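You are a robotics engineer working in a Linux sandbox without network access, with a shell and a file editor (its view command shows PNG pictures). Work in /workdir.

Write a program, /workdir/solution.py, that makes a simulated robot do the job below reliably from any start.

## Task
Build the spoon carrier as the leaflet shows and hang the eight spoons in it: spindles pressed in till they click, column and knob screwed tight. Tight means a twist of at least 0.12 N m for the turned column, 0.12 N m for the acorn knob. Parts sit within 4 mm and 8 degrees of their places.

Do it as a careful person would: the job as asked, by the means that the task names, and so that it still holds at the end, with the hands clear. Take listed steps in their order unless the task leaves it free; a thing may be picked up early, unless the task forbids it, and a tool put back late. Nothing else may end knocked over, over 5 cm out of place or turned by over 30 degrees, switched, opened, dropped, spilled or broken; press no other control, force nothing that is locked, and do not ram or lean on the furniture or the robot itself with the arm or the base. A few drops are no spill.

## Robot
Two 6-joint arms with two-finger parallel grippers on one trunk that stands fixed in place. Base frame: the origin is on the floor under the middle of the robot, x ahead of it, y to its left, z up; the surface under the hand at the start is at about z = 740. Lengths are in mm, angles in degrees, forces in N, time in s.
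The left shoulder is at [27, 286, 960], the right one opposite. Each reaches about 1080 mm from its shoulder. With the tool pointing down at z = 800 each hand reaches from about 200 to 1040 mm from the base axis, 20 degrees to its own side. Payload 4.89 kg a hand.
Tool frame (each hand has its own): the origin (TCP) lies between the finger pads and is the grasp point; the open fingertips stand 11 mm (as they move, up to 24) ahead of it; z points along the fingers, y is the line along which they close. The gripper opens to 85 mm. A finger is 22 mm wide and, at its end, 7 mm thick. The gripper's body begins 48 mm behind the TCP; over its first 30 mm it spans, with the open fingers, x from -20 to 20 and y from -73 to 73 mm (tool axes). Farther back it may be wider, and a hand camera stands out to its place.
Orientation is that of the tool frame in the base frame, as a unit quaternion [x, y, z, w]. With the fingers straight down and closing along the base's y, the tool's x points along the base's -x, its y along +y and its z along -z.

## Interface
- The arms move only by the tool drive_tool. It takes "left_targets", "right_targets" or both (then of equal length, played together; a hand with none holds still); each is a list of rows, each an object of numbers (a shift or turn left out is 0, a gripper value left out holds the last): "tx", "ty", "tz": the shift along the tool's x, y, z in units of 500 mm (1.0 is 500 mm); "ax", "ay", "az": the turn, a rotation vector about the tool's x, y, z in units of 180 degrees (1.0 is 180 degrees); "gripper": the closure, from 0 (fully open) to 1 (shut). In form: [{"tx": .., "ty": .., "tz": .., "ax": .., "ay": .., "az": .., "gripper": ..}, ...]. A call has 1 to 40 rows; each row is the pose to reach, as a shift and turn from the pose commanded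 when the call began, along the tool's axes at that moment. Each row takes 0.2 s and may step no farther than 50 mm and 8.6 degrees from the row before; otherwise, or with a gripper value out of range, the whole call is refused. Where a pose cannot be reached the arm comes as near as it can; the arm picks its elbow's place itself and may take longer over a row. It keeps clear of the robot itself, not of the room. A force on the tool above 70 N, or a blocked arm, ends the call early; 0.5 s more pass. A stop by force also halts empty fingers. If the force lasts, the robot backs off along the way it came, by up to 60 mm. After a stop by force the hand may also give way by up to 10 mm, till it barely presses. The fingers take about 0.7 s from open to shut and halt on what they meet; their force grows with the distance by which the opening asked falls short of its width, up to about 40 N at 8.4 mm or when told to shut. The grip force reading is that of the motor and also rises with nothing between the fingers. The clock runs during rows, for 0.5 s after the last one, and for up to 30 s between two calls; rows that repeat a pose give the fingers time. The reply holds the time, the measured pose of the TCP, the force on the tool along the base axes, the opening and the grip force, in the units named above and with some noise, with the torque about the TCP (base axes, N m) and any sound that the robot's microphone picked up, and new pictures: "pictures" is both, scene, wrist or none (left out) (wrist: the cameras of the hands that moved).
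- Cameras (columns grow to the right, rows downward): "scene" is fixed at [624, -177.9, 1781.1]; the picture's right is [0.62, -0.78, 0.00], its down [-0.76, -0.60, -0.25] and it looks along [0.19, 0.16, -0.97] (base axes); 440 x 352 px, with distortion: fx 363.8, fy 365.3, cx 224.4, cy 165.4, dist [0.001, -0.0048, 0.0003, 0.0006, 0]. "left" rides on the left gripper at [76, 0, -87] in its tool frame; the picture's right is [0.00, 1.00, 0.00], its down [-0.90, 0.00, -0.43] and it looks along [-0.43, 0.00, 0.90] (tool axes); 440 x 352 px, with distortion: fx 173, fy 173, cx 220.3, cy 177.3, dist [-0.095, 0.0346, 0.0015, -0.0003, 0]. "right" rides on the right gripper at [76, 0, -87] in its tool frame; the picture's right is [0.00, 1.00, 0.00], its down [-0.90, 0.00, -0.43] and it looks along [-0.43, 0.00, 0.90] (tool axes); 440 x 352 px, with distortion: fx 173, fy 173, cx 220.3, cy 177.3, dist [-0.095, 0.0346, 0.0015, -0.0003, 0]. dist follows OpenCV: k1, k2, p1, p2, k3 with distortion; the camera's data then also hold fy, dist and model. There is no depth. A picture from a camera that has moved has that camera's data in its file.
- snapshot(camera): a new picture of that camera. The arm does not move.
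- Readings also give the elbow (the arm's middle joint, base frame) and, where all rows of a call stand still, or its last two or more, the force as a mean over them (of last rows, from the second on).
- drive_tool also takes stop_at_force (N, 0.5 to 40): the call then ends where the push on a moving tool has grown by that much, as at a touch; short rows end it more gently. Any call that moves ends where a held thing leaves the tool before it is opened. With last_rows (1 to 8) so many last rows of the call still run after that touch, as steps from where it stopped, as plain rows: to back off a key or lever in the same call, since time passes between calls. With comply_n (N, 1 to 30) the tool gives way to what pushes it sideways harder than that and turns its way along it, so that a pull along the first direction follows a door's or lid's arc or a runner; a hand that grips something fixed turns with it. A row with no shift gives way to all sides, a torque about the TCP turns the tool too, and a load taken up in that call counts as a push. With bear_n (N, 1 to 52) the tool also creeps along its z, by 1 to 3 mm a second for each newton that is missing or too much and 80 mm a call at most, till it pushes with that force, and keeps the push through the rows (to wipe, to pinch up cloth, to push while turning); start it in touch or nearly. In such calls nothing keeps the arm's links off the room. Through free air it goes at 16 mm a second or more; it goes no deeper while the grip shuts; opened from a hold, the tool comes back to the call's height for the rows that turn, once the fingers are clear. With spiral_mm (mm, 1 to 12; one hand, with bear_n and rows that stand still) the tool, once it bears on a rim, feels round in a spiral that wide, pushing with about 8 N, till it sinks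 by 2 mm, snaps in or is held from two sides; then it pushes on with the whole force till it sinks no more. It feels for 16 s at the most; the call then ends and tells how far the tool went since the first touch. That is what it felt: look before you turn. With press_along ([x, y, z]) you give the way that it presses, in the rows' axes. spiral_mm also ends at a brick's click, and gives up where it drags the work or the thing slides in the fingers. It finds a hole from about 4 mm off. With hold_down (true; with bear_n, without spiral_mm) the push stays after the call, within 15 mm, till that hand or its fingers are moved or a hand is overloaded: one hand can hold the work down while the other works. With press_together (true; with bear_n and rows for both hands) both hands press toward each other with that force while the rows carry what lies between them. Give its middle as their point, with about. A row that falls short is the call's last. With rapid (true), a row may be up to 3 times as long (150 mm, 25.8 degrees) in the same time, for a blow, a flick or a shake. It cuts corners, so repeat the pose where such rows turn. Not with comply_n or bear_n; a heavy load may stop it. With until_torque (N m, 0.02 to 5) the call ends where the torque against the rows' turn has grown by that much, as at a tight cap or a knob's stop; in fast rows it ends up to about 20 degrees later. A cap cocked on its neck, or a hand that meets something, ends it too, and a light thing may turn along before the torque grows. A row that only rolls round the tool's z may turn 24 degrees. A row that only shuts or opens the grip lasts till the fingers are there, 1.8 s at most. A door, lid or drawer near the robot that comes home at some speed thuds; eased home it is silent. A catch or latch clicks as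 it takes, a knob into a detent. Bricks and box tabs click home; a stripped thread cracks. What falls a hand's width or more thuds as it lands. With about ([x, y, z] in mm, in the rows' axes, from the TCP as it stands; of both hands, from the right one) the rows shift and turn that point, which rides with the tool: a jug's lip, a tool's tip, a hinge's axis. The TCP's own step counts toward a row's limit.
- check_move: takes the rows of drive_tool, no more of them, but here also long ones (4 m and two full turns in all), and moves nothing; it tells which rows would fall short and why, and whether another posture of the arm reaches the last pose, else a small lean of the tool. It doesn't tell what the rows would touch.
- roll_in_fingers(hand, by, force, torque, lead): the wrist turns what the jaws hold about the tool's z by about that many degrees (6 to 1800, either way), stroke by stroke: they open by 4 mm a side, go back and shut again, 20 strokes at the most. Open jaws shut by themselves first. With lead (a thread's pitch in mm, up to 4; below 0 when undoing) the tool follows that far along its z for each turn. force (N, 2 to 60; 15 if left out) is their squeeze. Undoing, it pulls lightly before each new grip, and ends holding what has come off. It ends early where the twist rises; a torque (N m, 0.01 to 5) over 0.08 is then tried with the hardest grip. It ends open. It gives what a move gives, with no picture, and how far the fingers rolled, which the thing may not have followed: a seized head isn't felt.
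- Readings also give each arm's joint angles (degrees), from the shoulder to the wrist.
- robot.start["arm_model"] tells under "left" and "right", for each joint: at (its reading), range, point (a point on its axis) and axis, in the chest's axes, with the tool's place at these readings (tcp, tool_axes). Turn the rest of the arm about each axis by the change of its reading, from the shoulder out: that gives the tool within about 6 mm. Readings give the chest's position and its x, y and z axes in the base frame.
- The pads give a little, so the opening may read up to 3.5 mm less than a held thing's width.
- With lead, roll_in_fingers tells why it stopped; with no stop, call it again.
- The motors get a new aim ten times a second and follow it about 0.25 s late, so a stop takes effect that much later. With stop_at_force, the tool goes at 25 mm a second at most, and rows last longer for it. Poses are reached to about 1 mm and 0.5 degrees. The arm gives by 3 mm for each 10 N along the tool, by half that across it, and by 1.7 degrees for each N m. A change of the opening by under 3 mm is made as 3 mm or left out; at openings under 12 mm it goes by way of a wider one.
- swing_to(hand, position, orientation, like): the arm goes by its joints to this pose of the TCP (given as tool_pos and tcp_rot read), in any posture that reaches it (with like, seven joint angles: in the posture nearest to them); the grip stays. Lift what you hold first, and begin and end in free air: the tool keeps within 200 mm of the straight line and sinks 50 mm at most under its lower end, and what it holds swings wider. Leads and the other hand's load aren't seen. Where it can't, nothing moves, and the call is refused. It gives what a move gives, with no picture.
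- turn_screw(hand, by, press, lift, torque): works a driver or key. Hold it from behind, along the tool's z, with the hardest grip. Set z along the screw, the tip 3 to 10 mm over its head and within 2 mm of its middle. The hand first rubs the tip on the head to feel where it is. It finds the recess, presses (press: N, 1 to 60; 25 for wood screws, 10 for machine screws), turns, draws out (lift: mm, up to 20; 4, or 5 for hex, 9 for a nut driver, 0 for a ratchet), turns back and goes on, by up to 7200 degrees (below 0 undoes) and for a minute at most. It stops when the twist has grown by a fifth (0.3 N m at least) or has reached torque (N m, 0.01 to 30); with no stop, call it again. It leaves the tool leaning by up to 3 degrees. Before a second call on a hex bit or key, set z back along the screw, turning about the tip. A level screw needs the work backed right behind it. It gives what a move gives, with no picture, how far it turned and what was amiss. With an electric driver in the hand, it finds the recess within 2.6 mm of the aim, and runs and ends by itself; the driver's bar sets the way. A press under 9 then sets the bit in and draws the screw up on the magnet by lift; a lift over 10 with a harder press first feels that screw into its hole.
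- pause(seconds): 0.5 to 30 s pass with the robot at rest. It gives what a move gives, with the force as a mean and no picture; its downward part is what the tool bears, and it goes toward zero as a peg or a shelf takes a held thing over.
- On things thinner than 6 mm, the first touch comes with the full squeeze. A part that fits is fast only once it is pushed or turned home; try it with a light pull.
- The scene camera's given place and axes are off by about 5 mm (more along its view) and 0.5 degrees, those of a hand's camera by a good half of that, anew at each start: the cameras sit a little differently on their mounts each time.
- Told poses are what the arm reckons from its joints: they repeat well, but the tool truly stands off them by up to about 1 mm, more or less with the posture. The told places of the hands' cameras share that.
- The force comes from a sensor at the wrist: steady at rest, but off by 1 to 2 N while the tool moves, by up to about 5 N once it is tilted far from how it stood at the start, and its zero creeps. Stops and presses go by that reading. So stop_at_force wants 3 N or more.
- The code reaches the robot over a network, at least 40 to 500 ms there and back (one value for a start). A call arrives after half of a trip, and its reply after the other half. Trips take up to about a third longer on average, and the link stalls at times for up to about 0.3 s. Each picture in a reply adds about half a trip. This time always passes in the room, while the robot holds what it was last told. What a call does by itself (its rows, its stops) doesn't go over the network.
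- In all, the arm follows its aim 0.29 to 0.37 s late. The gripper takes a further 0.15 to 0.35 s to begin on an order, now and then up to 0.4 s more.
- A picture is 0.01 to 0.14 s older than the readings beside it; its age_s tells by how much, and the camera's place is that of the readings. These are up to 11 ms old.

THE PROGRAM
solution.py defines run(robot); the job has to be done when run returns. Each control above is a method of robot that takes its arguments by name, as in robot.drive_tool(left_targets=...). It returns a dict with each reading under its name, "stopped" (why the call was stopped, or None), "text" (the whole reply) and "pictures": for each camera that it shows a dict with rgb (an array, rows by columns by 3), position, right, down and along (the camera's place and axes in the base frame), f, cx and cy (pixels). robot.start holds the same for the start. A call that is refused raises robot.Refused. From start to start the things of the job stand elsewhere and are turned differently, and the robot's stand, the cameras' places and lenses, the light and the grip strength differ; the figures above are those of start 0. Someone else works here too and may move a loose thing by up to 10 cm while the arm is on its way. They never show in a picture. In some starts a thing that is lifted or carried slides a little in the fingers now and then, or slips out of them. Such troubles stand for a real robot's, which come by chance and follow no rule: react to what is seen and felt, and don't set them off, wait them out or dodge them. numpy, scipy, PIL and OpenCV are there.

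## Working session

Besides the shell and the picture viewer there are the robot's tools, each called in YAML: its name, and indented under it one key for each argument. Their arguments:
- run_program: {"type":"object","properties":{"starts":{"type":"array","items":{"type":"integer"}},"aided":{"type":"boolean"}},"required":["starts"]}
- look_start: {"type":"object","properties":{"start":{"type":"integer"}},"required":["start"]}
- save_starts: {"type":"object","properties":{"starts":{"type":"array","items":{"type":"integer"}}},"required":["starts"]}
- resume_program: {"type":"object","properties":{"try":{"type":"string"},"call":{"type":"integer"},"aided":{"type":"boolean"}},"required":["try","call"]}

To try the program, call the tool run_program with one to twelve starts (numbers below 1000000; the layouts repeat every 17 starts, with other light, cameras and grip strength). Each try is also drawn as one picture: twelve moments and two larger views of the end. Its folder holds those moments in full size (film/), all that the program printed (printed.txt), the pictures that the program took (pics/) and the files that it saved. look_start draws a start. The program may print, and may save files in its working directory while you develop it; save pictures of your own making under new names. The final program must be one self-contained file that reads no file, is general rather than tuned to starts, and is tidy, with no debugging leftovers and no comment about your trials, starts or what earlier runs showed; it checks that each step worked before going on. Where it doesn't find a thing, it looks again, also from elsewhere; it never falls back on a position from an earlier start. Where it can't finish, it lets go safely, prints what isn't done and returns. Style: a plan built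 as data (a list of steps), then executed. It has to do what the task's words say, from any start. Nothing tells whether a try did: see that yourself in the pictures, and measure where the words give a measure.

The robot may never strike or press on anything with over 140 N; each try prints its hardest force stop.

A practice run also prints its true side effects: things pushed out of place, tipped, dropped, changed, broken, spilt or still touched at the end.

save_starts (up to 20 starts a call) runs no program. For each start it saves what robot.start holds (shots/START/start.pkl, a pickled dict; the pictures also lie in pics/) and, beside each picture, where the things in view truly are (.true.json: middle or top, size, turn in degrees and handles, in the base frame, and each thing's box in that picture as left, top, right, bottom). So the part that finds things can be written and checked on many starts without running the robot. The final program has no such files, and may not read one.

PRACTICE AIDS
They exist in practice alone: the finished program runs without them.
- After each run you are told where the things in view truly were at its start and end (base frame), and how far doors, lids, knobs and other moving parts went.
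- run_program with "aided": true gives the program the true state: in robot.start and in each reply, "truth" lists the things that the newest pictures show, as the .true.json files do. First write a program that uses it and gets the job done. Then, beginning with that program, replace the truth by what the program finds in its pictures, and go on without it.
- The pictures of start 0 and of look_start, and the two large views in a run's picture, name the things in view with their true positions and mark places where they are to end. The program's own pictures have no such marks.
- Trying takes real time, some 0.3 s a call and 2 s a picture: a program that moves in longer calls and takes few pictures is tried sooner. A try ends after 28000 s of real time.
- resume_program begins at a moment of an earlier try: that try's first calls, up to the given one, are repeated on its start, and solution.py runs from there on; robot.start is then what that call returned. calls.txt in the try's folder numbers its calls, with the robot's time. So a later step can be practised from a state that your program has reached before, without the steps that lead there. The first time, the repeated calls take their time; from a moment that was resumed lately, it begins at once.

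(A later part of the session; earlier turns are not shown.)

```bash
cd /workdir; ls; wc -l src/*.py; cat build.sh; cat mk.sh; cat lg.sh
```

```text
__pycache__
a1.py
a2.py
a3.py
a4.py
a5.py
a6.py
a7.py
a8.py
b1.py
b2.py
b3.py
build.sh
c1.py
c2.py
c3.py
c4.py
c5.py
c6.py
cal1.py
crop.py
data.py
dev.py
dims.py
ds.py
e1.py
e2.py
e3.py
e4.py
ed.py
exp1.py
fake.py
k1.py
k2.py
k3.py
k4.py
k5.py
k6.py
k7.py
k8.py
kin.py
lg.sh
lib0.py
lib1.py
lib2.py
m2.py
m3.py
m4.py
meas.py
mk.sh
mont.py
pics
r1.py
r2.py
r3.py
rl.py
runs
shots
sigcheck.py
sol.py
sol_final_a.py
solution.py
src
src_old1
src_old2
src_old3
src_old4
src_old5
src_old6
src_old7
src_old8
start0
t1.py
t2.py
t3.py
t4.py
t5.py
t6.py
t7.py
t8.py
tmp
tt.py
u1.py
u2.py
u3.py
u4.py
u5.py
u6.py
u7.py
u8.py
u9.py
v1.py
v2.py
vw.py
w1.py
w2.py
w3.py
w9.py
x1.py
x2.py
x3.py
x4.py
x5.py
x6.py
x7.py
y1.py
y2.py
z1.py
z2.py
z3.py
z4.py
z5.py
z6.py
z7.py
z8.py
  109 src/a_base.py
   93 src/b_robot.py
  173 src/c_view.py
  288 src/d_parts.py
  174 src/e_fit.py
  341 src/f_plan.py
  141 src/g_arm.py
  514 src/h_job.py
 1833 total
cd /workdir; cat src/[a-z]_*.py > sol.py
# usage: [DROPS="{...}"] [SHARE=0.6] [SKIP="(..)"] sh mk.sh [LAST] [RESUME]
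cd /workdir; sh build.sh; cat sol.py dev.py > solution.py
echo "LAST = ${1:-99}" >> solution.py
echo "DROPS = ${DROPS:-None}; DROP_SHARE = ${SHARE:-1}; SKIP = ${SKIP:-()}; CAP = ${CAP:-99999}; HOOKS = dict(${HOOKS:-})" >> solution.py
if [ -n "$2" ]; then echo "RESUME = '$2'" >> solution.py; else echo "RESUME = None" >> solution.py; fi
python -c "import ast;ast.parse(open('solution.py').read())"
# usage: sh lg.sh RUN FROMSTEP TOSTEP [all]
d=$(ls -d /workdir/runs/*$1 | tail -1)
awk "/^STEP $2 /,/^STEP $3 /" $d/log.txt | if [ -z "$4" ]; then grep -v "^  [0-9]* .* drive [0-9]*  \|'stop_at_force': 7.*gap [0-9.]*$\|^  search"; else cat; fi | grep -v " look$" | sed -e "s/'lead': 1.25, //" -e "s/np.float64//g" -e "s/; the commanded.*one//" -e "s/; the commanded.*//" -e "s/, 'press_along.*]}/}/" -e "s/stopped in row//" -e "s/the force on the tool changed by as much as was asked/force/" -e "s/<.* attempt/</" -e "s/moved \[0. 0. 0.\] 0.0deg//" -e "s/'stop_at_force': /sf/" -e "s/the .* tool went since the first touch//" -e "s/([a-z]* hand)//" -e "s/  */ /g" | cut -c1-190
```

```bash
cd /workdir; cat src/h_job.py
```

```text
# ---------------------------------------------------------------- looking

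WHOLE_TABLE = np.array([620, 1130, -600, 680])

# For the left hand's camera, mirrored for the right: its place, and the tool's heading and lean.
OVERVIEWS = [((700, 260, 1090), 0, 8), ((840, 300, 1120), -95, 22), ((850, 150, 1130), -150, 10),
             ((830, 130, 1060), 80, 22)]


def overview(cell):
    """Pictures of the whole table from both hands, from other places each time."""
    views = []
    for hand in sorted(HANDS, key=lambda hand: hand != cell.arm.name):
        arm, side, own = cell.use(hand), HANDS[hand], []
        for place, heading, lean in OVERVIEWS:
            place = np.multiply(place, (1, side, 1)) + RANDOM.uniform((-60, -60, 0), (0, 60, 18)) * bool(arm.overviews)
            tool = pose(place) @ turn(Z, heading * side) @ turn(Y, lean) @ DOWN @ pose(-CAMERA)
            if np.isfinite(cell.world.price(hand, tool[None, None], 85, wanted=20)[0]):
                arm.travel(tool, 85)
                own.append(arm.look())
        views += arm.calibrated(own)
    return views


def survey(cell):
    """Finds all the things on the table."""
    views, things = overview(cell), []
    for kind in (LEAFLET, RACK, BLOCK, SLOTTED, SMALL, FOOT, COLUMN, KNOB):
        T, score = search(kind, views, things, (880, 1220, -400, 400) if kind is LEAFLET else WHOLE_TABLE, kind.rests)
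        if score < kind.sure:
            raise Trouble(f"the {kind.name} wasn't found")
        if kind is BLOCK:
            spindles = [Layer("boxwood", moved(SPINDLE.pieces, *SUPPLY[SPINDLE][1]))]
            T = max(T, T @ turn(Z, 180), key=lambda T: fit(spindles, T, views, (1, 1, 0, 0, 0, 0), T)[1])
        things.append(Thing(kind, T))
    cell.world.front, cell.world.things = front_edge(views, things), things
    for kind, (holder, places, *_) in SUPPLY.items():
        things += [Thing(kind, local, cell.world.one(holder)) for local in places]


def on_top(kind, views, others, area):
    """Fits of a part that lies on top of one of the holders or wheels."""
    for base in others:
        outline = apply(base.pose, base.kind.points)[:, :2]
        low, high = np.maximum(outline.min(0), area[::2]), np.minimum(outline.max(0), area[1::2])
        if base.kind in (BLOCK, RACK, SLOTTED, SMALL) and (high > low + 6).all():
            height = at(base.pose)[2] + base.kind.solids[0][4] - TABLE
            T, score = search(kind, views, [other for other in others if other is not base], np.c_[low, high].ravel(),
                              shift(Z, height) @ kind.rests, [base])
            if distance([base], at(T @ kind.middle) - 10 * Z, 5) < 5:
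                yield T, score


def can_rest(kind, T, others):
    """Tells whether a free fit is credible: not sunk into the table, and askew only with something to lean on."""
    points = apply(T, kind.points)
    stands = upright(T) and upright(kind.rests[0])
    return points[:, 2].min() > TABLE - 7 and not (stands and distance(others, points, 9).min() > 8)


def locate(world, thing, views, area):
    """The best account that the pictures give of a thing: its score, its pose, and its seat if it fell into one."""
    kind = thing.kind
    known = [other for other in world.without(thing) if not other.lost]
    family = [other for other in known if other.root is thing.root]
    others = [other for other in known if other not in family]
    alike = [other for other in others if other.kind.material in (kind.material, "paper")]
    views = [view.without(alike) for view in views]
    rests = kind.rests if thing.holder is None else [shift(Z, at(thing.local)[2])]
    fits = [search(kind, views, others, area, rests, family)]
    loose = kind in ASSEMBLY and thing.holder is None
    if loose and kind in SUPPLY:
        fits += on_top(kind, views, others, area)
    accounts = [(score, T, None) for T, score in fits]
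    if loose:
        guesses = [T for T, _ in fits] + [thing.pose] + (rods(kind, views, area) if kind.slender else [])
        fits = [fit_freely(kind, guess, views, others) for guess in guesses]
        if kind is SPOON:
            fits.append(fit_freely(kind, max(fits, key=lambda f: f[1])[0] @ turn(Z, 180), views, others))
        accounts += [((0.85 if can_rest(kind, T, others) else 0.6) * score - 0.02, T, None) for T, score in fits]
        for seat in world.seats(ASSEMBLY, kind) + (world.seats(SUPPLY, kind) if kind in SUPPLY else []):
            if thing.lost and norm((at(seat.pose) - thing.middle)[:2]) < 60:
                for guess in seat.pose @ turn(Z, [-15, 0, 15] if kind.period == 45 else [0]):
                    T, score = fit(kind.layers, guess, views, (1.5, 1.5, 2, 1.5, 1.5, kind.slack[5]), guess, others)
                    accounts.append((score, T, seat))
    if kind.slender:
        accounts = [(score * min(filled(kind, T, views, others) / 0.75, 1) ** 2, T, seat)
                    for score, T, seat in accounts]
    return max(((score * (world.inland(at(T @ kind.middle)) > 4), T, seat) for score, T, seat in accounts),
               key=lambda account: account[0])


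def find(cell, thing, arm=None):
    """Measures a thing from close by; if it isn't there, looks around it and then over the whole table."""
    world, arm, views = cell.world, arm or cell.use_nearest(thing), []
    wanted = 3 if thing.kind in SUPPLY or thing.lost else 2
    for _ in range(14):
        arm.travel(viewpoint(world, arm.name, arm.pose, thing, views, arm.held), 85 if arm.held is None else None)
        views.append(arm.look())
        if len(views) < wanted:
            continue
        before = thing.middle
        score, T, seat = locate(world, thing, views[-4:], np.repeat(before[:2], 2) + (-140, 140, -140, 140))
        if score >= thing.kind.sure and seat is not None:
            return thing.put(seat.pose if thing.kind in SUPPLY else T, seat.holder)
        if score >= thing.kind.sure:
            world.update(thing, T)
            if norm(thing.middle - before) < 30:
                thing.lost = False
                return
            views = []
        elif len(views) > 4 and arm.held is None:
            score, T, _ = locate(world, thing, overview(cell), WHOLE_TABLE)
            if score >= 0.6 * thing.kind.sure:
                world.update(thing, T)
            arm, views = cell.use_nearest(thing), []
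    thing.lost = True
    raise Trouble(f"the {thing.kind.name} wasn't found")


def confirm(world, thing, view):
    """Tells whether one picture shows a thing about where it was, and corrects its pose."""
    kind = thing.kind
    spoons = [spoon for spoon in world.all(SPOON) if spoon.holder is thing and kind is RACK]
    bowls = [Layer("boxwood", moved([BOWL], *[spoon.local for spoon in spoons]), weight=2)] if spoons else []
    exact = kind in DISCS or bool(bowls)
    slack = np.multiply(kind.slack, (1, 1, 0, 0, 0, 1)).clip(0, 7 if exact else 1.5)
    T, score = fit(kind.layers + bowls, thing.pose, [view], slack, pose(thing.middle), world.without(thing, *spoons))
    if score < 0.8 * kind.sure or norm(at(T @ kind.middle) - thing.middle) > 12:
        thing.lost = True
    elif exact:
        world.update(thing, T)
    return not thing.lost


# ---------------------------------------------------------------- handling

def close_on(arm, part, tool, hold):
    """Brings the open fingers around a part and shuts them; for a thin one that lies, they first feel the ground."""
    arm.line(tool @ shift(Z, -BACK_OFF + 6))
    if arm.feel(tool @ shift(Z, np.r_[np.linspace(6 - BACK_OFF, 0, 10), 0]), 7) and norm(at(arm.pose) - at(tool)) > 3:
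        problem = "the fingers met something on their way to"
    else:
        if part.kind in SUPPLY and abs(part.pose[2, 2]) < 0.1 and arm.lower(3):
            arm.drive([arm.pose @ shift(Z, fingertip(hold.opening) - fingertip(hold.width) - 0.3)] * 2)
        arm.grip(0)
        if abs(arm.gap - hold.width) < 4:
            return
        problem = "the fingers didn't close properly on"
        arm.grip(hold.opening)
    arm.back_off()
    part.failed_grasps.append(hold)
    part.root.lost = True
    part.put(part.pose, lost=True)
    raise Trouble(f"{problem} the {part.kind.name}")


def pick(arm, move):
    part, hold, origin = move.part, move.grasp, seat_of(move.part)
    arm.travel(part.pose @ move.take @ hold.pose @ shift(Z, -BACK_OFF), hold.opening)
    if not confirm(arm.world, part.root, arm.look()):
        raise Trouble(f"the {part.root.kind.name} isn't where it was")
    close_on(arm, part, part.pose @ move.take @ hold.pose, hold)
    local = inverse(arm.pose) @ part.pose @ move.take
    part.local, part.holder = shift(Y, -at(local @ hold.pose)[1]) @ local, arm
    arm.line(shift(Z, origin.rise) @ arm.pose, 14)


def settle(arm, tool, seat):
    """Lowers the held part by feel till the tool is at a pose; where the part lands on a rim, feels for the hole."""
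    def above():
        return at(arm.pose)[2] - at(tool)[2]

    arm.line(shift(Z, seat.depth + 11) @ tool, 18)
    for _ in range(4):
        touched, rim = arm.lower(max(above(), 0) + 7), above()
        if not touched or rim < seat.play or arm.held.kind is SPOON:
            return (touched or seat.sink > 0) and rim < seat.play
        arm.bear(8, 2, spiral_mm=4)
        if above() > rim - 3:
            break
    return False


def press(arm, forces):
    """Presses the gripped spindle harder and harder till it clicks."""
    for force in forces:
        if not arm.clicked:
            arm.bear(force, 7)
    return arm.clicked


def place(cell, seat, give, hold):
    """Sets the held part into a seat and lets go; where it doesn't go in, it tries on either side of that spot."""
    arm, world = cell.arm, cell.world
    part = arm.held
    watch = seat.holder is not None and part.kind in SUPPLY and slant(-(seat.pose @ hold.pose)[:3, 2]) < 45
    offsets = [(0, 0), (0, 0), (3.5, 0), (-3.5, 0)] + [(0, 3.5), (0, -3.5), (7, 0), (-7, 0)] * (part.kind is SPOON)
    for offset in offsets:
        def tool():
            return seat.pose @ give @ pose((*offset, 0)) @ inverse(part.local)

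        arm.travel(shift(Z, seat.rise) @ tool())
        if watch and not confirm(world, seat.holder, arm.look()):
            find(cell, seat.holder, arm)
            continue
        arm.line(shift(Z, seat.rise) @ tool())
        arm.sounds = ""
        seated = settle(arm, tool(), seat)
        if seat.in_carrier and part.kind is SPINDLE:
            part.pressed = press(arm, (20, 32, 44) if seated else (20,))
            if seated and not part.pressed:
                part.put(seat.pose, lost=True)
                arm.release(hold.opening)
                raise Trouble("the fingers slid down the spindle before it clicked")
            seated = part.pressed
        if seated and seat.holder is not None:
            part.put(shift(Z, -seat.sink) @ seat.pose, seat.holder)
            return arm.release(hold.opening)
        if seated or not seat.in_carrier and offset == offsets[-1]:
            if not seated:
                arm.lower(40)
            part.put(part.pose, lost=not seated)
            return arm.release(hold.opening)
        arm.line(shift(Z, seat.rise) @ tool(), 14)
    raise Trouble(f"the {part.kind.name} didn't go into its place")


def drag(cell, part):
    """Pulls a part that the fingers can't get around into the open, under their shut tips."""
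    hand, tool, pull = plan_drag(cell.world, part)
    arm = cell.use(hand)
    arm.travel(shift(Z, 6) @ tool @ shift(Z, -BACK_OFF), 0)
    arm.line(shift(Z, 6) @ tool, 14)
    part.lost, part.drags = True, part.drags + 1
    if arm.lower(12):
        start = arm.pose
        arm.feel(pose(np.linspace(0, 1, 20)[:, None] * pull - 2 * Z) @ start, 20)
        part.local = pose((at(arm.pose) - at(start)) * (1, 1, 0)) @ part.local
    arm.line(shift(Z, 8) @ arm.pose)
    arm.back_off()


def grip_in_carrier(cell, part, *holds):
    """Shuts the better placed hand on a mounted part, with room to turn it; returns its arm."""
    world, turns, options = cell.world, part.kind.turns, []
    for hand, hold in itertools.product(HANDS, holds):
        tools = (part.pose @ turns @ hold.pose)[:, None] @ shift(Z, np.linspace(0, -BACK_OFF, 4))
        turned = (part.pose @ turns @ turn(Z, -15) @ hold.pose)[:, None]
        costs = world.price(hand, np.concatenate([turned, tools], 1), hold.opening, [part], wanted=20)
        costs += hold.cost + 2 * (hand != cell.arm.name) + np.abs(posture(hand, tools[:, 0]).roll) / 50
        options.append((costs.min(), hand, hold, turns[costs.argmin()] @ hold.pose))
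    cost, hand, hold, tool = min(options, key=lambda option: option[0])
    if not np.isfinite(cost):
        raise Trouble(f"no hand reaches the {part.kind.name} in the carrier")
    arm = cell.use(hand)
    arm.travel(part.pose @ tool @ shift(Z, -BACK_OFF), hold.opening)
    if not confirm(world, world.carrier(), arm.look()):
        raise Trouble("the carrier isn't where it was")
    close_on(arm, part, part.pose @ tool, hold)
    return arm


def move_carrier(cell, angle=0):
    """Lifts the carrier a little by the part that was screwed on last, and sets it on its site, turned by an angle."""
    world, foot = cell.world, cell.world.one(FOOT)
    part = (world.mounted(KNOB) or world.mounted(COLUMN))[0]
    hold = FROM_ABOVE[part.kind]
    arm = grip_in_carrier(cell, part, hold)
    start = arm.pose
    goal = pose(world.site + 5 * Z) @ turn(Z, angle) @ pose(-at(foot.pose)) @ start
    arm.drive([shift(Z, 5) @ start] * 2)
    arm.feel([*between(arm.name, arm.pose, goal, 5, 4), goal, goal], 12)
    arm.lower(8)
    T = arm.pose @ inverse(start) @ foot.pose
    foot.put(pose((*at(T)[:2], TABLE)) @ turn(Z, bearing(T[:3, 0])))
    arm.release(hold.opening)
    find(cell, world.carrier())


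def keep_site(cell, kind):
    """Before a part goes on, brings the carrier back if it was moved; tells whether it did so."""
    world = cell.world
    # While the knob is missing, the small wheel leaves nothing to lift the carrier by.
    if kind is KNOB or norm(at(world.one(FOOT).pose) - world.site) < 25:
        return False
    (set_foot if kind is COLUMN else move_carrier)(cell)
    return True


def make_way(cell, parts, seats):
    """For when no hand can bring a part to a seat: turns the carrier, or else drags the part into the open."""
    part = parts[0]
    angle = part.kind in SUPPLY and seats[0].in_carrier and plan_turn(cell.world, parts, seats, cell.arm.name)
    if angle:
        move_carrier(cell, angle)
    elif part.holder is None:
        drag(cell, part)
        find(cell, part)
    else:
        raise Trouble(f"no way was found to take a {part.kind.name} to its place")


def carry(cell, parts, seats):
    """Brings one of the parts to one of the seats; first measures what the working hand hasn't seen yet."""
    world, kind, fresh = cell.world, parts[0].kind, set()
    for _ in range(16):
        if any(seat.in_carrier for seat in seats) and keep_site(cell, kind):
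            fresh = set()
        move = plan_move(world, parts, seats, cell.arm.name)
        if move is None:
            make_way(cell, parts, seats)
            fresh = set()
            continue
        arm, part, seat = cell.use(move.hand), move.part, move.seat
        if part.holder is None and arm not in fresh:
            find(cell, part, arm)
            if seat.holder is not None:
                find(cell, world.carrier() if seat.in_carrier else seat.holder, cell.use(move.hand))
            fresh.add(arm)
        elif part.holder is not None and arm not in part.holder.seen_by:
            find(cell, part.holder, arm)
            part.holder.seen_by.add(arm)
        else:
            pick(arm, move)
            place(cell, seat, move.give, move.grasp)
            if seat in seats:
                return
            parts, fresh = [part], set()
    raise Trouble(f"the {kind.name} didn't get to its place")


def mount(cell, kind, count=1):
    """Sees to it that so many parts of a kind sit in the carrier; a stray one goes first if a hand can take it."""
    world = cell.world
    while len(world.mounted(kind)) < count:
        seats = world.seats(ASSEMBLY, kind)
        stock = [part for part in world.all(kind) if part.holder is not None and part not in world.mounted(kind)]
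        choices = [[part] for part in world.all(kind) if part.holder is None] + [stock] * bool(stock)
        ready = (parts for parts in choices if len(choices) == 1 or plan_move(world, parts, seats, cell.arm.name))
        carry(cell, next(ready, choices[0]), seats)


# ---------------------------------------------------------------- the steps of the job

LEAD = 1.25  # The pitch of both threads.
SNUG, TIGHT, FIRM = 0.14, 0.17, 0.21  # In N m; the task asks for 0.12.


def set_foot(cell):
    """Clears a site that both hands reach and sets the foot there."""
    world, foot = cell.world, cell.world.one(FOOT)
    world.site = choose_site(world)
    for part, near in in_the_way(world, world.site).items():
        if near:
            carry(cell, [part], resting_places(world, part))
    if norm(at(foot.pose) - world.site) > 6:
        carry(cell, [foot], [Seat(None, pose(world.site))])
    # The slots are to lie on either side of the one heading that the wrist can't roll to.
    hand = min(HANDS, key=lambda hand: norm(world.one(RACK).middle - shoulder(hand)))
    roll = posture(hand, pose(world.site + 160 * Z) @ DOWN).roll
    foot.put(pose((*at(foot.pose)[:2], TABLE)) @ turn(Z, 22.5 - HANDS[hand] * roll))


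def stand_knob(cell):
    """Stands the knob up near the site while the carrier isn't in the way, so that it can be taken from above."""
    knob = cell.world.one(KNOB)
    if upright(knob.pose):
        find(cell, knob)
    if not upright(knob.pose):
        carry(cell, [knob], free_spots(cell.world, knob, pose(), 12))


def run_down(arm, part, seated):
    """Spins the gripped part down its thread till it stops, or is well past where it should."""
    for _ in range(6):
        to_go = (at(part.local) - at(seated))[2] / LEAD * 360
        stopped = arm.call("roll_in_fingers", hand=arm.name, by=float(np.clip(to_go + 90, 180, 720)), lead=LEAD,
                           torque=SNUG, force=25)
        part.local = shift(Z, -arm.reply["fingers rolled"] / 360 * LEAD) @ part.local
        if stopped or to_go < 0:
            return


def twist(arm, part):
    """Bears down, so that the foot can't spin, and turns slowly; tells whether the torque rose far enough."""
    arm.grip(0)
    axis, before = pose(at(part.pose)), arm.reading("ft_torque")[2]
    turns = axis @ turn(Z, -0.8 * np.arange(-2, 19).clip(0)) @ inverse(axis)
    stopped = arm.drive(turns @ shift(Z, -4) @ arm.pose, until_torque=FIRM)
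    if stopped:
        return "torque grew" in stopped
    torque = arm.reading("ft_torque")[2] - before
    arm.drive([shift(Z, 3) @ arm.pose] * 2)
    return torque > TIGHT


def screw_on(cell, kind, turns):
    """Stands the column or the knob on its thread and screws it tight."""
    mount(cell, kind)
    part, hold = cell.world.one(kind), FROM_ABOVE[kind]
    seated = ASSEMBLY[kind][1][0] @ shift(Z, -turns * LEAD)
    arm = grip_in_carrier(cell, part, hold)
    run_down(arm, part, seated)
    if kind is COLUMN:
        arm.release(hold.opening)
        hold = BY_THE_BELLY
        arm = grip_in_carrier(cell, part, hold)
    tight = twist(arm, part)
    arm.release(hold.opening)
    if not tight:
        raise Trouble(f"the {kind.name} didn't get tight")
    part.local = seated


def press_in(cell, count):
    """Mounts so many spindles; one that stands in its hole without a click gets more force than any of them takes."""
    mount(cell, SPINDLE, count)
    for part in cell.world.mounted(SPINDLE):
        if not part.pressed:
            arm = grip_in_carrier(cell, part, *BY_THE_PIN)
            arm.sounds = ""
            press(arm, (20, 35, 50))
            part.pressed = True
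            arm.release(BY_THE_PIN[0].opening)


def clear_hands(cell):
    cell.use(None)


def set_down(cell):
    """Puts the held part in a place where it can wait."""
    world, arm, part = cell.world, cell.arm, cell.arm.held
    hold = Grasp(inverse(part.local), arm.gap, min(arm.gap + 13, 85))
    seats = resting_places(world, part)
    costs, turns = handling(world, part.kind, seats, [part], [hold], [arm.name])
    if not np.isfinite(costs.min()):
        raise Trouble(f"there is nowhere to set down the {part.kind.name}")
    place(cell, seats[costs.argmin()], part.kind.turns[turns.flat[costs.argmin()]], hold)


def recover(cell):
    """After a mishap: sets down what is held and looks for what isn't where it was."""
    if cell.arm.held is not None:
        set_down(cell)
    for thing in cell.world.things:
        if thing.lost and (thing.kind is FOOT or thing.kind in SUPPLY):
            find(cell, cell.world.carrier())
        if thing.lost:
            find(cell, thing)


def lower_and_open(cell):
    arm = cell.arm
    arm.lower(at(arm.pose)[2] - TABLE - 10)
    arm.held.put(arm.held.pose)
    arm.release(min(arm.gap + 16, 85))


def let_go(cell):
    """Sets down what is still held, or else lowers it till it touches, and takes both hands away."""
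    for action in (set_down, lower_and_open, clear_hands):
        try:
            if cell.arm.held is not None or action is clear_hands:
                action(cell)
        except MISHAPS as trouble:
            print(f"While letting go: {trouble}.")


@dataclass
class Step:
    name: str
    action: object
    arguments: tuple = ()


PLAN = [
    Step("find the parts", survey),
    Step("set the foot where both hands reach it", set_foot),
    Step("stand the knob ready", stand_knob),
    Step("screw the column tight onto the foot", screw_on, (COLUMN, 4.0)),
    Step("slide the slotted wheel onto the column", mount, (SLOTTED,)),
    *[Step(f"press in spindle {n}", press_in, (n,)) for n in range(1, 9)],
    Step("set the small wheel onto the spindles", mount, (SMALL,)),
    Step("screw the knob tight", screw_on, (KNOB, 6.4)),
    *[Step(f"hang spoon {n}", mount, (SPOON, n)) for n in range(1, 9)],
    Step("take the hands away", clear_hands),
]
ATTEMPTS = 10


def attempt(cell, step):
    """Carries out a step, again after a mishap; tells whether it was done."""
    for _ in range(ATTEMPTS):
        try:
            recover(cell)
            step.action(cell, *step.arguments)
            return True
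        except MISHAPS as trouble:
            print(f"While trying to {step.name}: {trouble}.")
    return False


def run(robot):
    cell = Cell(robot)
    for index, step in enumerate(PLAN):
        if not attempt(cell, step):
            let_go(cell)
            print("Not done: " + "; ".join(step.name for step in PLAN[index:-1]) + ".")
            return
    print("The carrier is built and the eight spoons hang in it.")
```

```bash
cd /workdir; cat src/a_base.py src/b_robot.py src/g_arm.py
```

```text
"""Builds the spoon carrier from its leaflet and hangs the eight spoons in it.

Lengths are in mm, angles in degrees, forces in N. A pose is a 4 x 4 matrix, and
the geometry functions take stacks of poses as well. Each part has its origin at
the middle of its lower end and its z along its axis.
"""
import copy
import itertools
from dataclasses import dataclass, field, replace

import cv2
import numpy as np
from scipy.ndimage import map_coordinates
from scipy.optimize import least_squares, linear_sum_assignment
from scipy.spatial import cKDTree
from scipy.spatial.transform import Rotation

TABLE = 740.0
HANDS = {"left": 1.0, "right": -1.0}
X, Y, Z = np.eye(3)
RANDOM = np.random.default_rng(0)


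class Trouble(Exception):
    """An attempt went wrong; the step may be tried again."""


# A picture that shows too little can also end an attempt in a numerical error.
MISHAPS = (Trouble, ValueError, IndexError, cv2.error)


# ---------------------------------------------------------------- poses

def norm(v):
    return np.linalg.norm(v, axis=-1)


def unit(v):
    return v / np.maximum(norm(v), 1e-9)[..., None]


def dot(a, b):
    return (a * b).sum(-1)


def pose(place=(0, 0, 0), axes=np.eye(3)):
    place, axes = np.asarray(place, float), np.asarray(axes, float)
    out = np.zeros(np.broadcast_shapes(place.shape[:-1], axes.shape[:-2]) + (4, 4))
    out[..., :3, :3], out[..., :3, 3], out[..., 3, 3] = axes, place, 1
    return out


def spin(vector):
    """The pose turned by a rotation vector."""
    vector = np.asarray(vector, float)
    axes = Rotation.from_rotvec(np.radians(vector).reshape(-1, 3)).as_matrix()
    return pose(axes=axes.reshape(vector.shape[:-1] + (3, 3)))


def turn(axis, angle):
    return spin(np.multiply.outer(angle, axis))


def shift(axis, length):
    return pose(np.multiply.outer(length, axis))


def inverse(T):
    axes = np.swapaxes(T[..., :3, :3], -1, -2)
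    return pose(-(axes @ T[..., :3, 3:])[..., 0], axes)


def at(T):
    return T[..., :3, 3]


def apply(T, points):
    return points @ np.swapaxes(T[..., :3, :3], -1, -2) + T[..., None, :3, 3]


def rotation_vector(T):
    vector = Rotation.from_matrix(T[..., :3, :3].reshape(-1, 3, 3)).as_rotvec(degrees=True)
    return vector.reshape(T.shape[:-2] + (3,))


def bearing(v):
    return np.degrees(np.arctan2(v[..., 1], v[..., 0]))


def slant(v):
    """The angle between a unit vector and the vertical."""
    return np.degrees(np.arccos(np.clip(v[..., 2], -1, 1)))


def wrap(angle, period=360):
    return (angle + period / 2) % period - period / 2


def grid(*ranges):
    """All combinations of the given values, one array for each range."""
    return [a.ravel() for a in np.meshgrid(*ranges, indexing="ij")]


def ring(radius, height, count=24, start=0.0):
    a = np.radians(start + np.arange(count) * 360 / count)
    return np.stack([radius * np.cos(a), radius * np.sin(a), np.full(count, float(height))], -1)


DOWN = turn(Y, 180)


# ---------------------------------------------------------------- the robot's build

CAMERA = np.array([76.0, 0.0, -87.0])
LINK_RADIUS = 72.0
JOINT_LOW = np.array([-165, -90, 8, -60, 12, -172.0])
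JOINT_HIGH = np.array([165, 108, 158, 268, 165, 172.0])


def fingertip(gap):
    """How far the fingertips stand ahead of the TCP."""
    return np.sqrt(57.5 ** 2 - (gap / 2 - 5.5) ** 2) - 33


def corners(xs, ys, zs):
    return np.stack(grid(xs, ys, zs), -1).astype(float)


def finger_pieces(gap):
    """Convex pieces that cover the gripper as its own camera sees it."""
    tip, half = fingertip(gap), gap / 2
    pad = corners([-11, 11], [half, half + 8], [tip, tip - 38])
    heel = corners([-14, 14], [half + 1, half + 22], [tip - 41, tip - 50])
    links = np.r_[heel, corners([-14, 14], [4, 70], [-62])]
    finger = [pad, np.r_[pad[1::2], heel, corners([-8, 8], [half + 12], [tip - 15])], links]
    return finger + [piece * [1, -1, 1] for piece in finger] + [corners([-20, 20], [-45, 45], [-52, -62])]


def hand_spheres(gap):
    """Spheres (x, y, z, radius) that cover the gripper and its camera."""
    tip, half = fingertip(gap), gap / 2
    finger = [(x, half + 4, tip - back, 4) for x in (-7, 0, 7) for back in (4, 11, 18)]
    finger += [(x, half + 7, tip - back, 7) for x in (-4, 4) for back in (25, 34)]
    finger += [(0, y, z, 14) for y, z in np.linspace((half + 12, tip - 47), (44 + 0.35 * half, -56), 3)]
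    finger += [(0, 26, -68, 22), (0, 42 + 0.25 * half, -68, 22)]
    side = finger + [(-42, 8, -93, 17), (-42, 8, -111, 17)]
    body = [(0, 0, -68, 22), (0, 0, -112, 40), (0, 0, -150, 44), (0, 0, -195, 48), (52, 0, -114, 16), (84, 0, -99, 29)]
    return np.r_[side, np.multiply(side, (1, -1, 1, 1)), body]


def shoulder(hand):
    return np.array([60, 420 * HANDS[hand], 960])


@dataclass
class Posture:
    """How an arm stands for a stack of tool poses."""
    possible: np.ndarray
    strain: np.ndarray
    roll: np.ndarray
    links: np.ndarray


def posture(hand, tools):
    side, way = HANDS[hand], tools[..., :3, 2]
    wrist = at(tools) - 242 * way - shoulder(hand)
    swing = np.radians(bearing(wrist)) + side * np.arcsin(np.minimum(134 / norm(wrist[..., :2]), 1))
    out = np.stack([np.cos(swing), np.sin(swing), 0 * swing], -1)
    across = np.cross(Z, out)
    link = unit(np.cross(way, across))
    knuckle = wrist - 100 * link
    ahead, up = dot(knuckle, out), knuckle[..., 2]
    stretch = np.hypot(ahead, up)
    bend = np.arccos(np.clip((stretch ** 2 - 425 ** 2 - 392 ** 2) / (2 * 425 * 392), -1, 1))
    lift = np.arctan2(ahead, up) - np.arctan2(392 * np.sin(bend), 425 + 392 * np.cos(bend))
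    pitch = lift + bend - np.arctan2(dot(link, out), link[..., 2])
    roll = -side * np.arctan2(dot(np.cross(tools[..., :3, 0], link), way), -dot(link, tools[..., :3, 0]))
    angles = np.degrees(np.stack([-side * swing, lift, bend, pitch + np.pi / 2,
                                  np.pi / 2 + side * np.arcsin(dot(way, across).clip(-1, 1)), roll], -1))
    angles[..., 3] = wrap(angles[..., 3] - 104) + 104
    spare = np.minimum(angles - JOINT_LOW, JOINT_HIGH - angles)
    elbow = 425 * (np.sin(lift)[..., None] * out + np.cos(lift)[..., None] * Z)
    forearm = ahead[..., None] * out + up[..., None] * Z
    links = [wrist, knuckle, (wrist + knuckle) / 2, (knuckle + forearm) / 2]
    links += [forearm + t * (elbow - forearm) for t in (0, 0.15, 0.3, 0.45, 0.6)]
    strain = ((1 - spare / (25, 10, 22, 25, 30, 12)).clip(0) ** 2).sum(-1) * 2
    return Posture((spare > 0).all(-1), strain, angles[..., 5], np.stack(links, -2) + shoulder(hand))


def between(hand, start, end, stride=None, swing=None, shares=None):
    """Poses on the straight way from start to end, rolling the way that the wrist allows."""
    axis = np.cross(start[:3, 2], end[:3, 2])
    tilt = unit(axis) * np.degrees(np.arctan2(norm(axis), start[:3, 2] @ end[:3, 2]))
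    twist = bearing((inverse(spin(tilt) @ start) @ end)[:3, 0])
    rolls = posture(hand, np.array([start, end])).roll
    twist += 360 * round((HANDS[hand] * (rolls[0] - rolls[1]) - twist) / 360)
    if shares is None:
        count = max(1, norm(at(end) - at(start)) / stride, np.hypot(norm(tilt), twist) / swing)
        shares = np.linspace(0, 1, int(np.ceil(count)) + 1)[1:]
    poses = turn(tilt, shares) @ start @ turn(Z, shares * twist)
    poses[:, :3, 3] = at(start) + np.outer(shares, at(end) - at(start))
    return poses


# ---------------------------------------------------------------- moving

YIELD = 0.35  # How far the arm gives for each newton.


class Arm:
    """One arm with its gripper and camera."""

    def __init__(self, robot, name, world):
        self.robot, self.name, self.world = robot, name, world
        self.reply, self.sounds = robot.start, ""
        self.trim, self.table_colour, self.overviews = np.zeros(6), np.full(3, 130.0), []
        self.home = pose((430, 520 * HANDS[name], 1060)) @ DOWN

    def reading(self, name):
        return np.array(self.reply[f"{self.name}_{name}"], float)

    @property
    def pose(self):
        return pose(self.reading("tool_pos"), Rotation.from_quat(self.reading("tcp_rot")).as_matrix())

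    @property
    def gap(self):
        return float(self.reading("finger_gap"))

    @property
    def held(self):
        return next((thing for thing in self.world.things if thing.holder is self), None)

    @property
    def clicked(self):
        return "snap" in self.sounds or "click" in self.sounds

    def call(self, control, **arguments):
        """Runs a control and returns why it was stopped, if it was."""
        part = self.held
        try:
            self.reply = getattr(self.robot, control)(**arguments)
        except self.robot.Refused as refusal:
            raise Trouble(f"{control} was refused: {refusal}") from None
        self.sounds += str(self.reply.get("heard") or "")
        if part is not None and (self.gap < 3 or "left the tool" in (self.reply["stopped"] or "")):
            part.put(shift(Z, TABLE - apply(part.pose, part.kind.points)[:, 2].min()) @ part.pose, lost=True)
            raise Trouble(f"the {part.kind.name} slipped out of the fingers")
        return self.reply["stopped"]

    def drive(self, poses, gap=None, **options):
        for first in range(0, len(poses), 21):
            steps = inverse(self.pose) @ np.array(poses[first:first + 21])
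            rows = [dict(zip(("tx", "ty", "tz", "ax", "ay", "az"), map(float, row)))
                    for row in np.c_[at(steps) / 500, rotation_vector(steps) / 180]]
            if gap is not None:
                rows = [dict(row, gripper=1 - gap / 85) for row in rows]
            stopped = self.call("drive_tool", **{f"{self.name}_targets": rows}, **options)
            if stopped:
                return stopped

    def arrive(self, poses, gap=None):
        """Follows poses to their end; if it is held up, it goes back a little and doubts what stands near."""
        way = np.array([self.pose, *poses])
        if not self.drive(poses, gap) and norm(at(self.pose) - at(way[-1])) > 3:
            self.drive(between(self.name, self.pose, way[-1], 20, 6))
        if norm(at(self.pose) - at(way[-1])) > 6:
            for thing in map(self.world.one, (RACK, BLOCK, FOOT) if self.world.things else ()):
                thing.lost |= thing.holder is None and bool(norm(thing.middle - at(self.pose)) < 350)
            reached = norm(at(way) - at(self.pose)).argmin()
            self.drive(between(self.name, self.pose, way[max(reached - 3, 0)], 20, 6))
            raise Trouble(f"the {self.name} arm was held up on its way")

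    def line(self, goal, stride=25):
        self.arrive([*between(self.name, self.pose, goal, stride, 6), goal])

    def travel(self, goal, gap=None):
        """Goes through free air; the fingers narrow on the way, but widen only at its end."""
        widen = gap is not None and gap > self.gap + 2
        on_the_way = None if widen else gap
        rows = self.world.route(self.name, self.pose, goal, self.gap if on_the_way is None else gap, self.held)
        self.arrive(rows, on_the_way)
        if widen:
            self.grip(gap)

    def feel(self, poses, force):
        """Follows poses until something is touched; tells whether that happened."""
        return bool(self.drive(poses, stop_at_force=force))

    def lower(self, way, force=4):
        """Goes straight down till something is touched, by that way at the most."""
        return self.feel(shift(Z, -np.r_[np.arange(0, way, 3), way, way]) @ self.pose, force)

    def bear(self, force, rows, **options):
        """Pushes down with a force and eases off again."""
        if not self.drive([self.pose] * rows, bear_n=force, press_along=(-self.pose[2, :3]).tolist(), **options):
            self.drive([shift(Z, YIELD * force) @ self.pose] * 2)

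    def grip(self, gap):
        self.drive([self.pose], gap)

    def back_off(self):
        self.line(self.pose @ shift(Z, -BACK_OFF), 16)

    def release(self, gap):
        self.grip(gap)
        self.back_off()

    def look(self):
        picture = self.robot.snapshot(camera=self.name)["pictures"][self.name]
        return View(picture, self.pose, self.gap, self.trim, self.table_colour)

    def calibrated(self, views):
        """The same views with this camera's colour and mounting, which its first overviews tell."""
        def renewed(views):
            return [View(view.picture, view.tool, view.gap, self.trim, self.table_colour) for view in views]

        if not self.trim.any():
            self.overviews += views
            self.table_colour = table_colour(np.concatenate([view.colours for view in self.overviews]))
            self.trim = calibrate(renewed(self.overviews))
        return renewed(views)


class Cell:
    """Both arms and what they know; one arm works while the other waits at its home."""

    def __init__(self, robot):
        self.world = World()
        self.arms = {name: Arm(robot, name, self.world) for name in HANDS}
        self.arm = self.arms["left"]

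    def use(self, hand):
        for arm in self.arms.values():
            if arm.name != hand and norm(at(arm.pose) - at(arm.home)) > 20:
                arm.travel(arm.home)
        self.arm = self.arms.get(hand, self.arm)
        return self.arm

    def use_nearest(self, thing):
        if self.arm.held is not None:
            return self.arm
        return self.use(min(HANDS, key=lambda h: norm(thing.middle - shoulder(h)) - 60 * (h == self.arm.name)))
```

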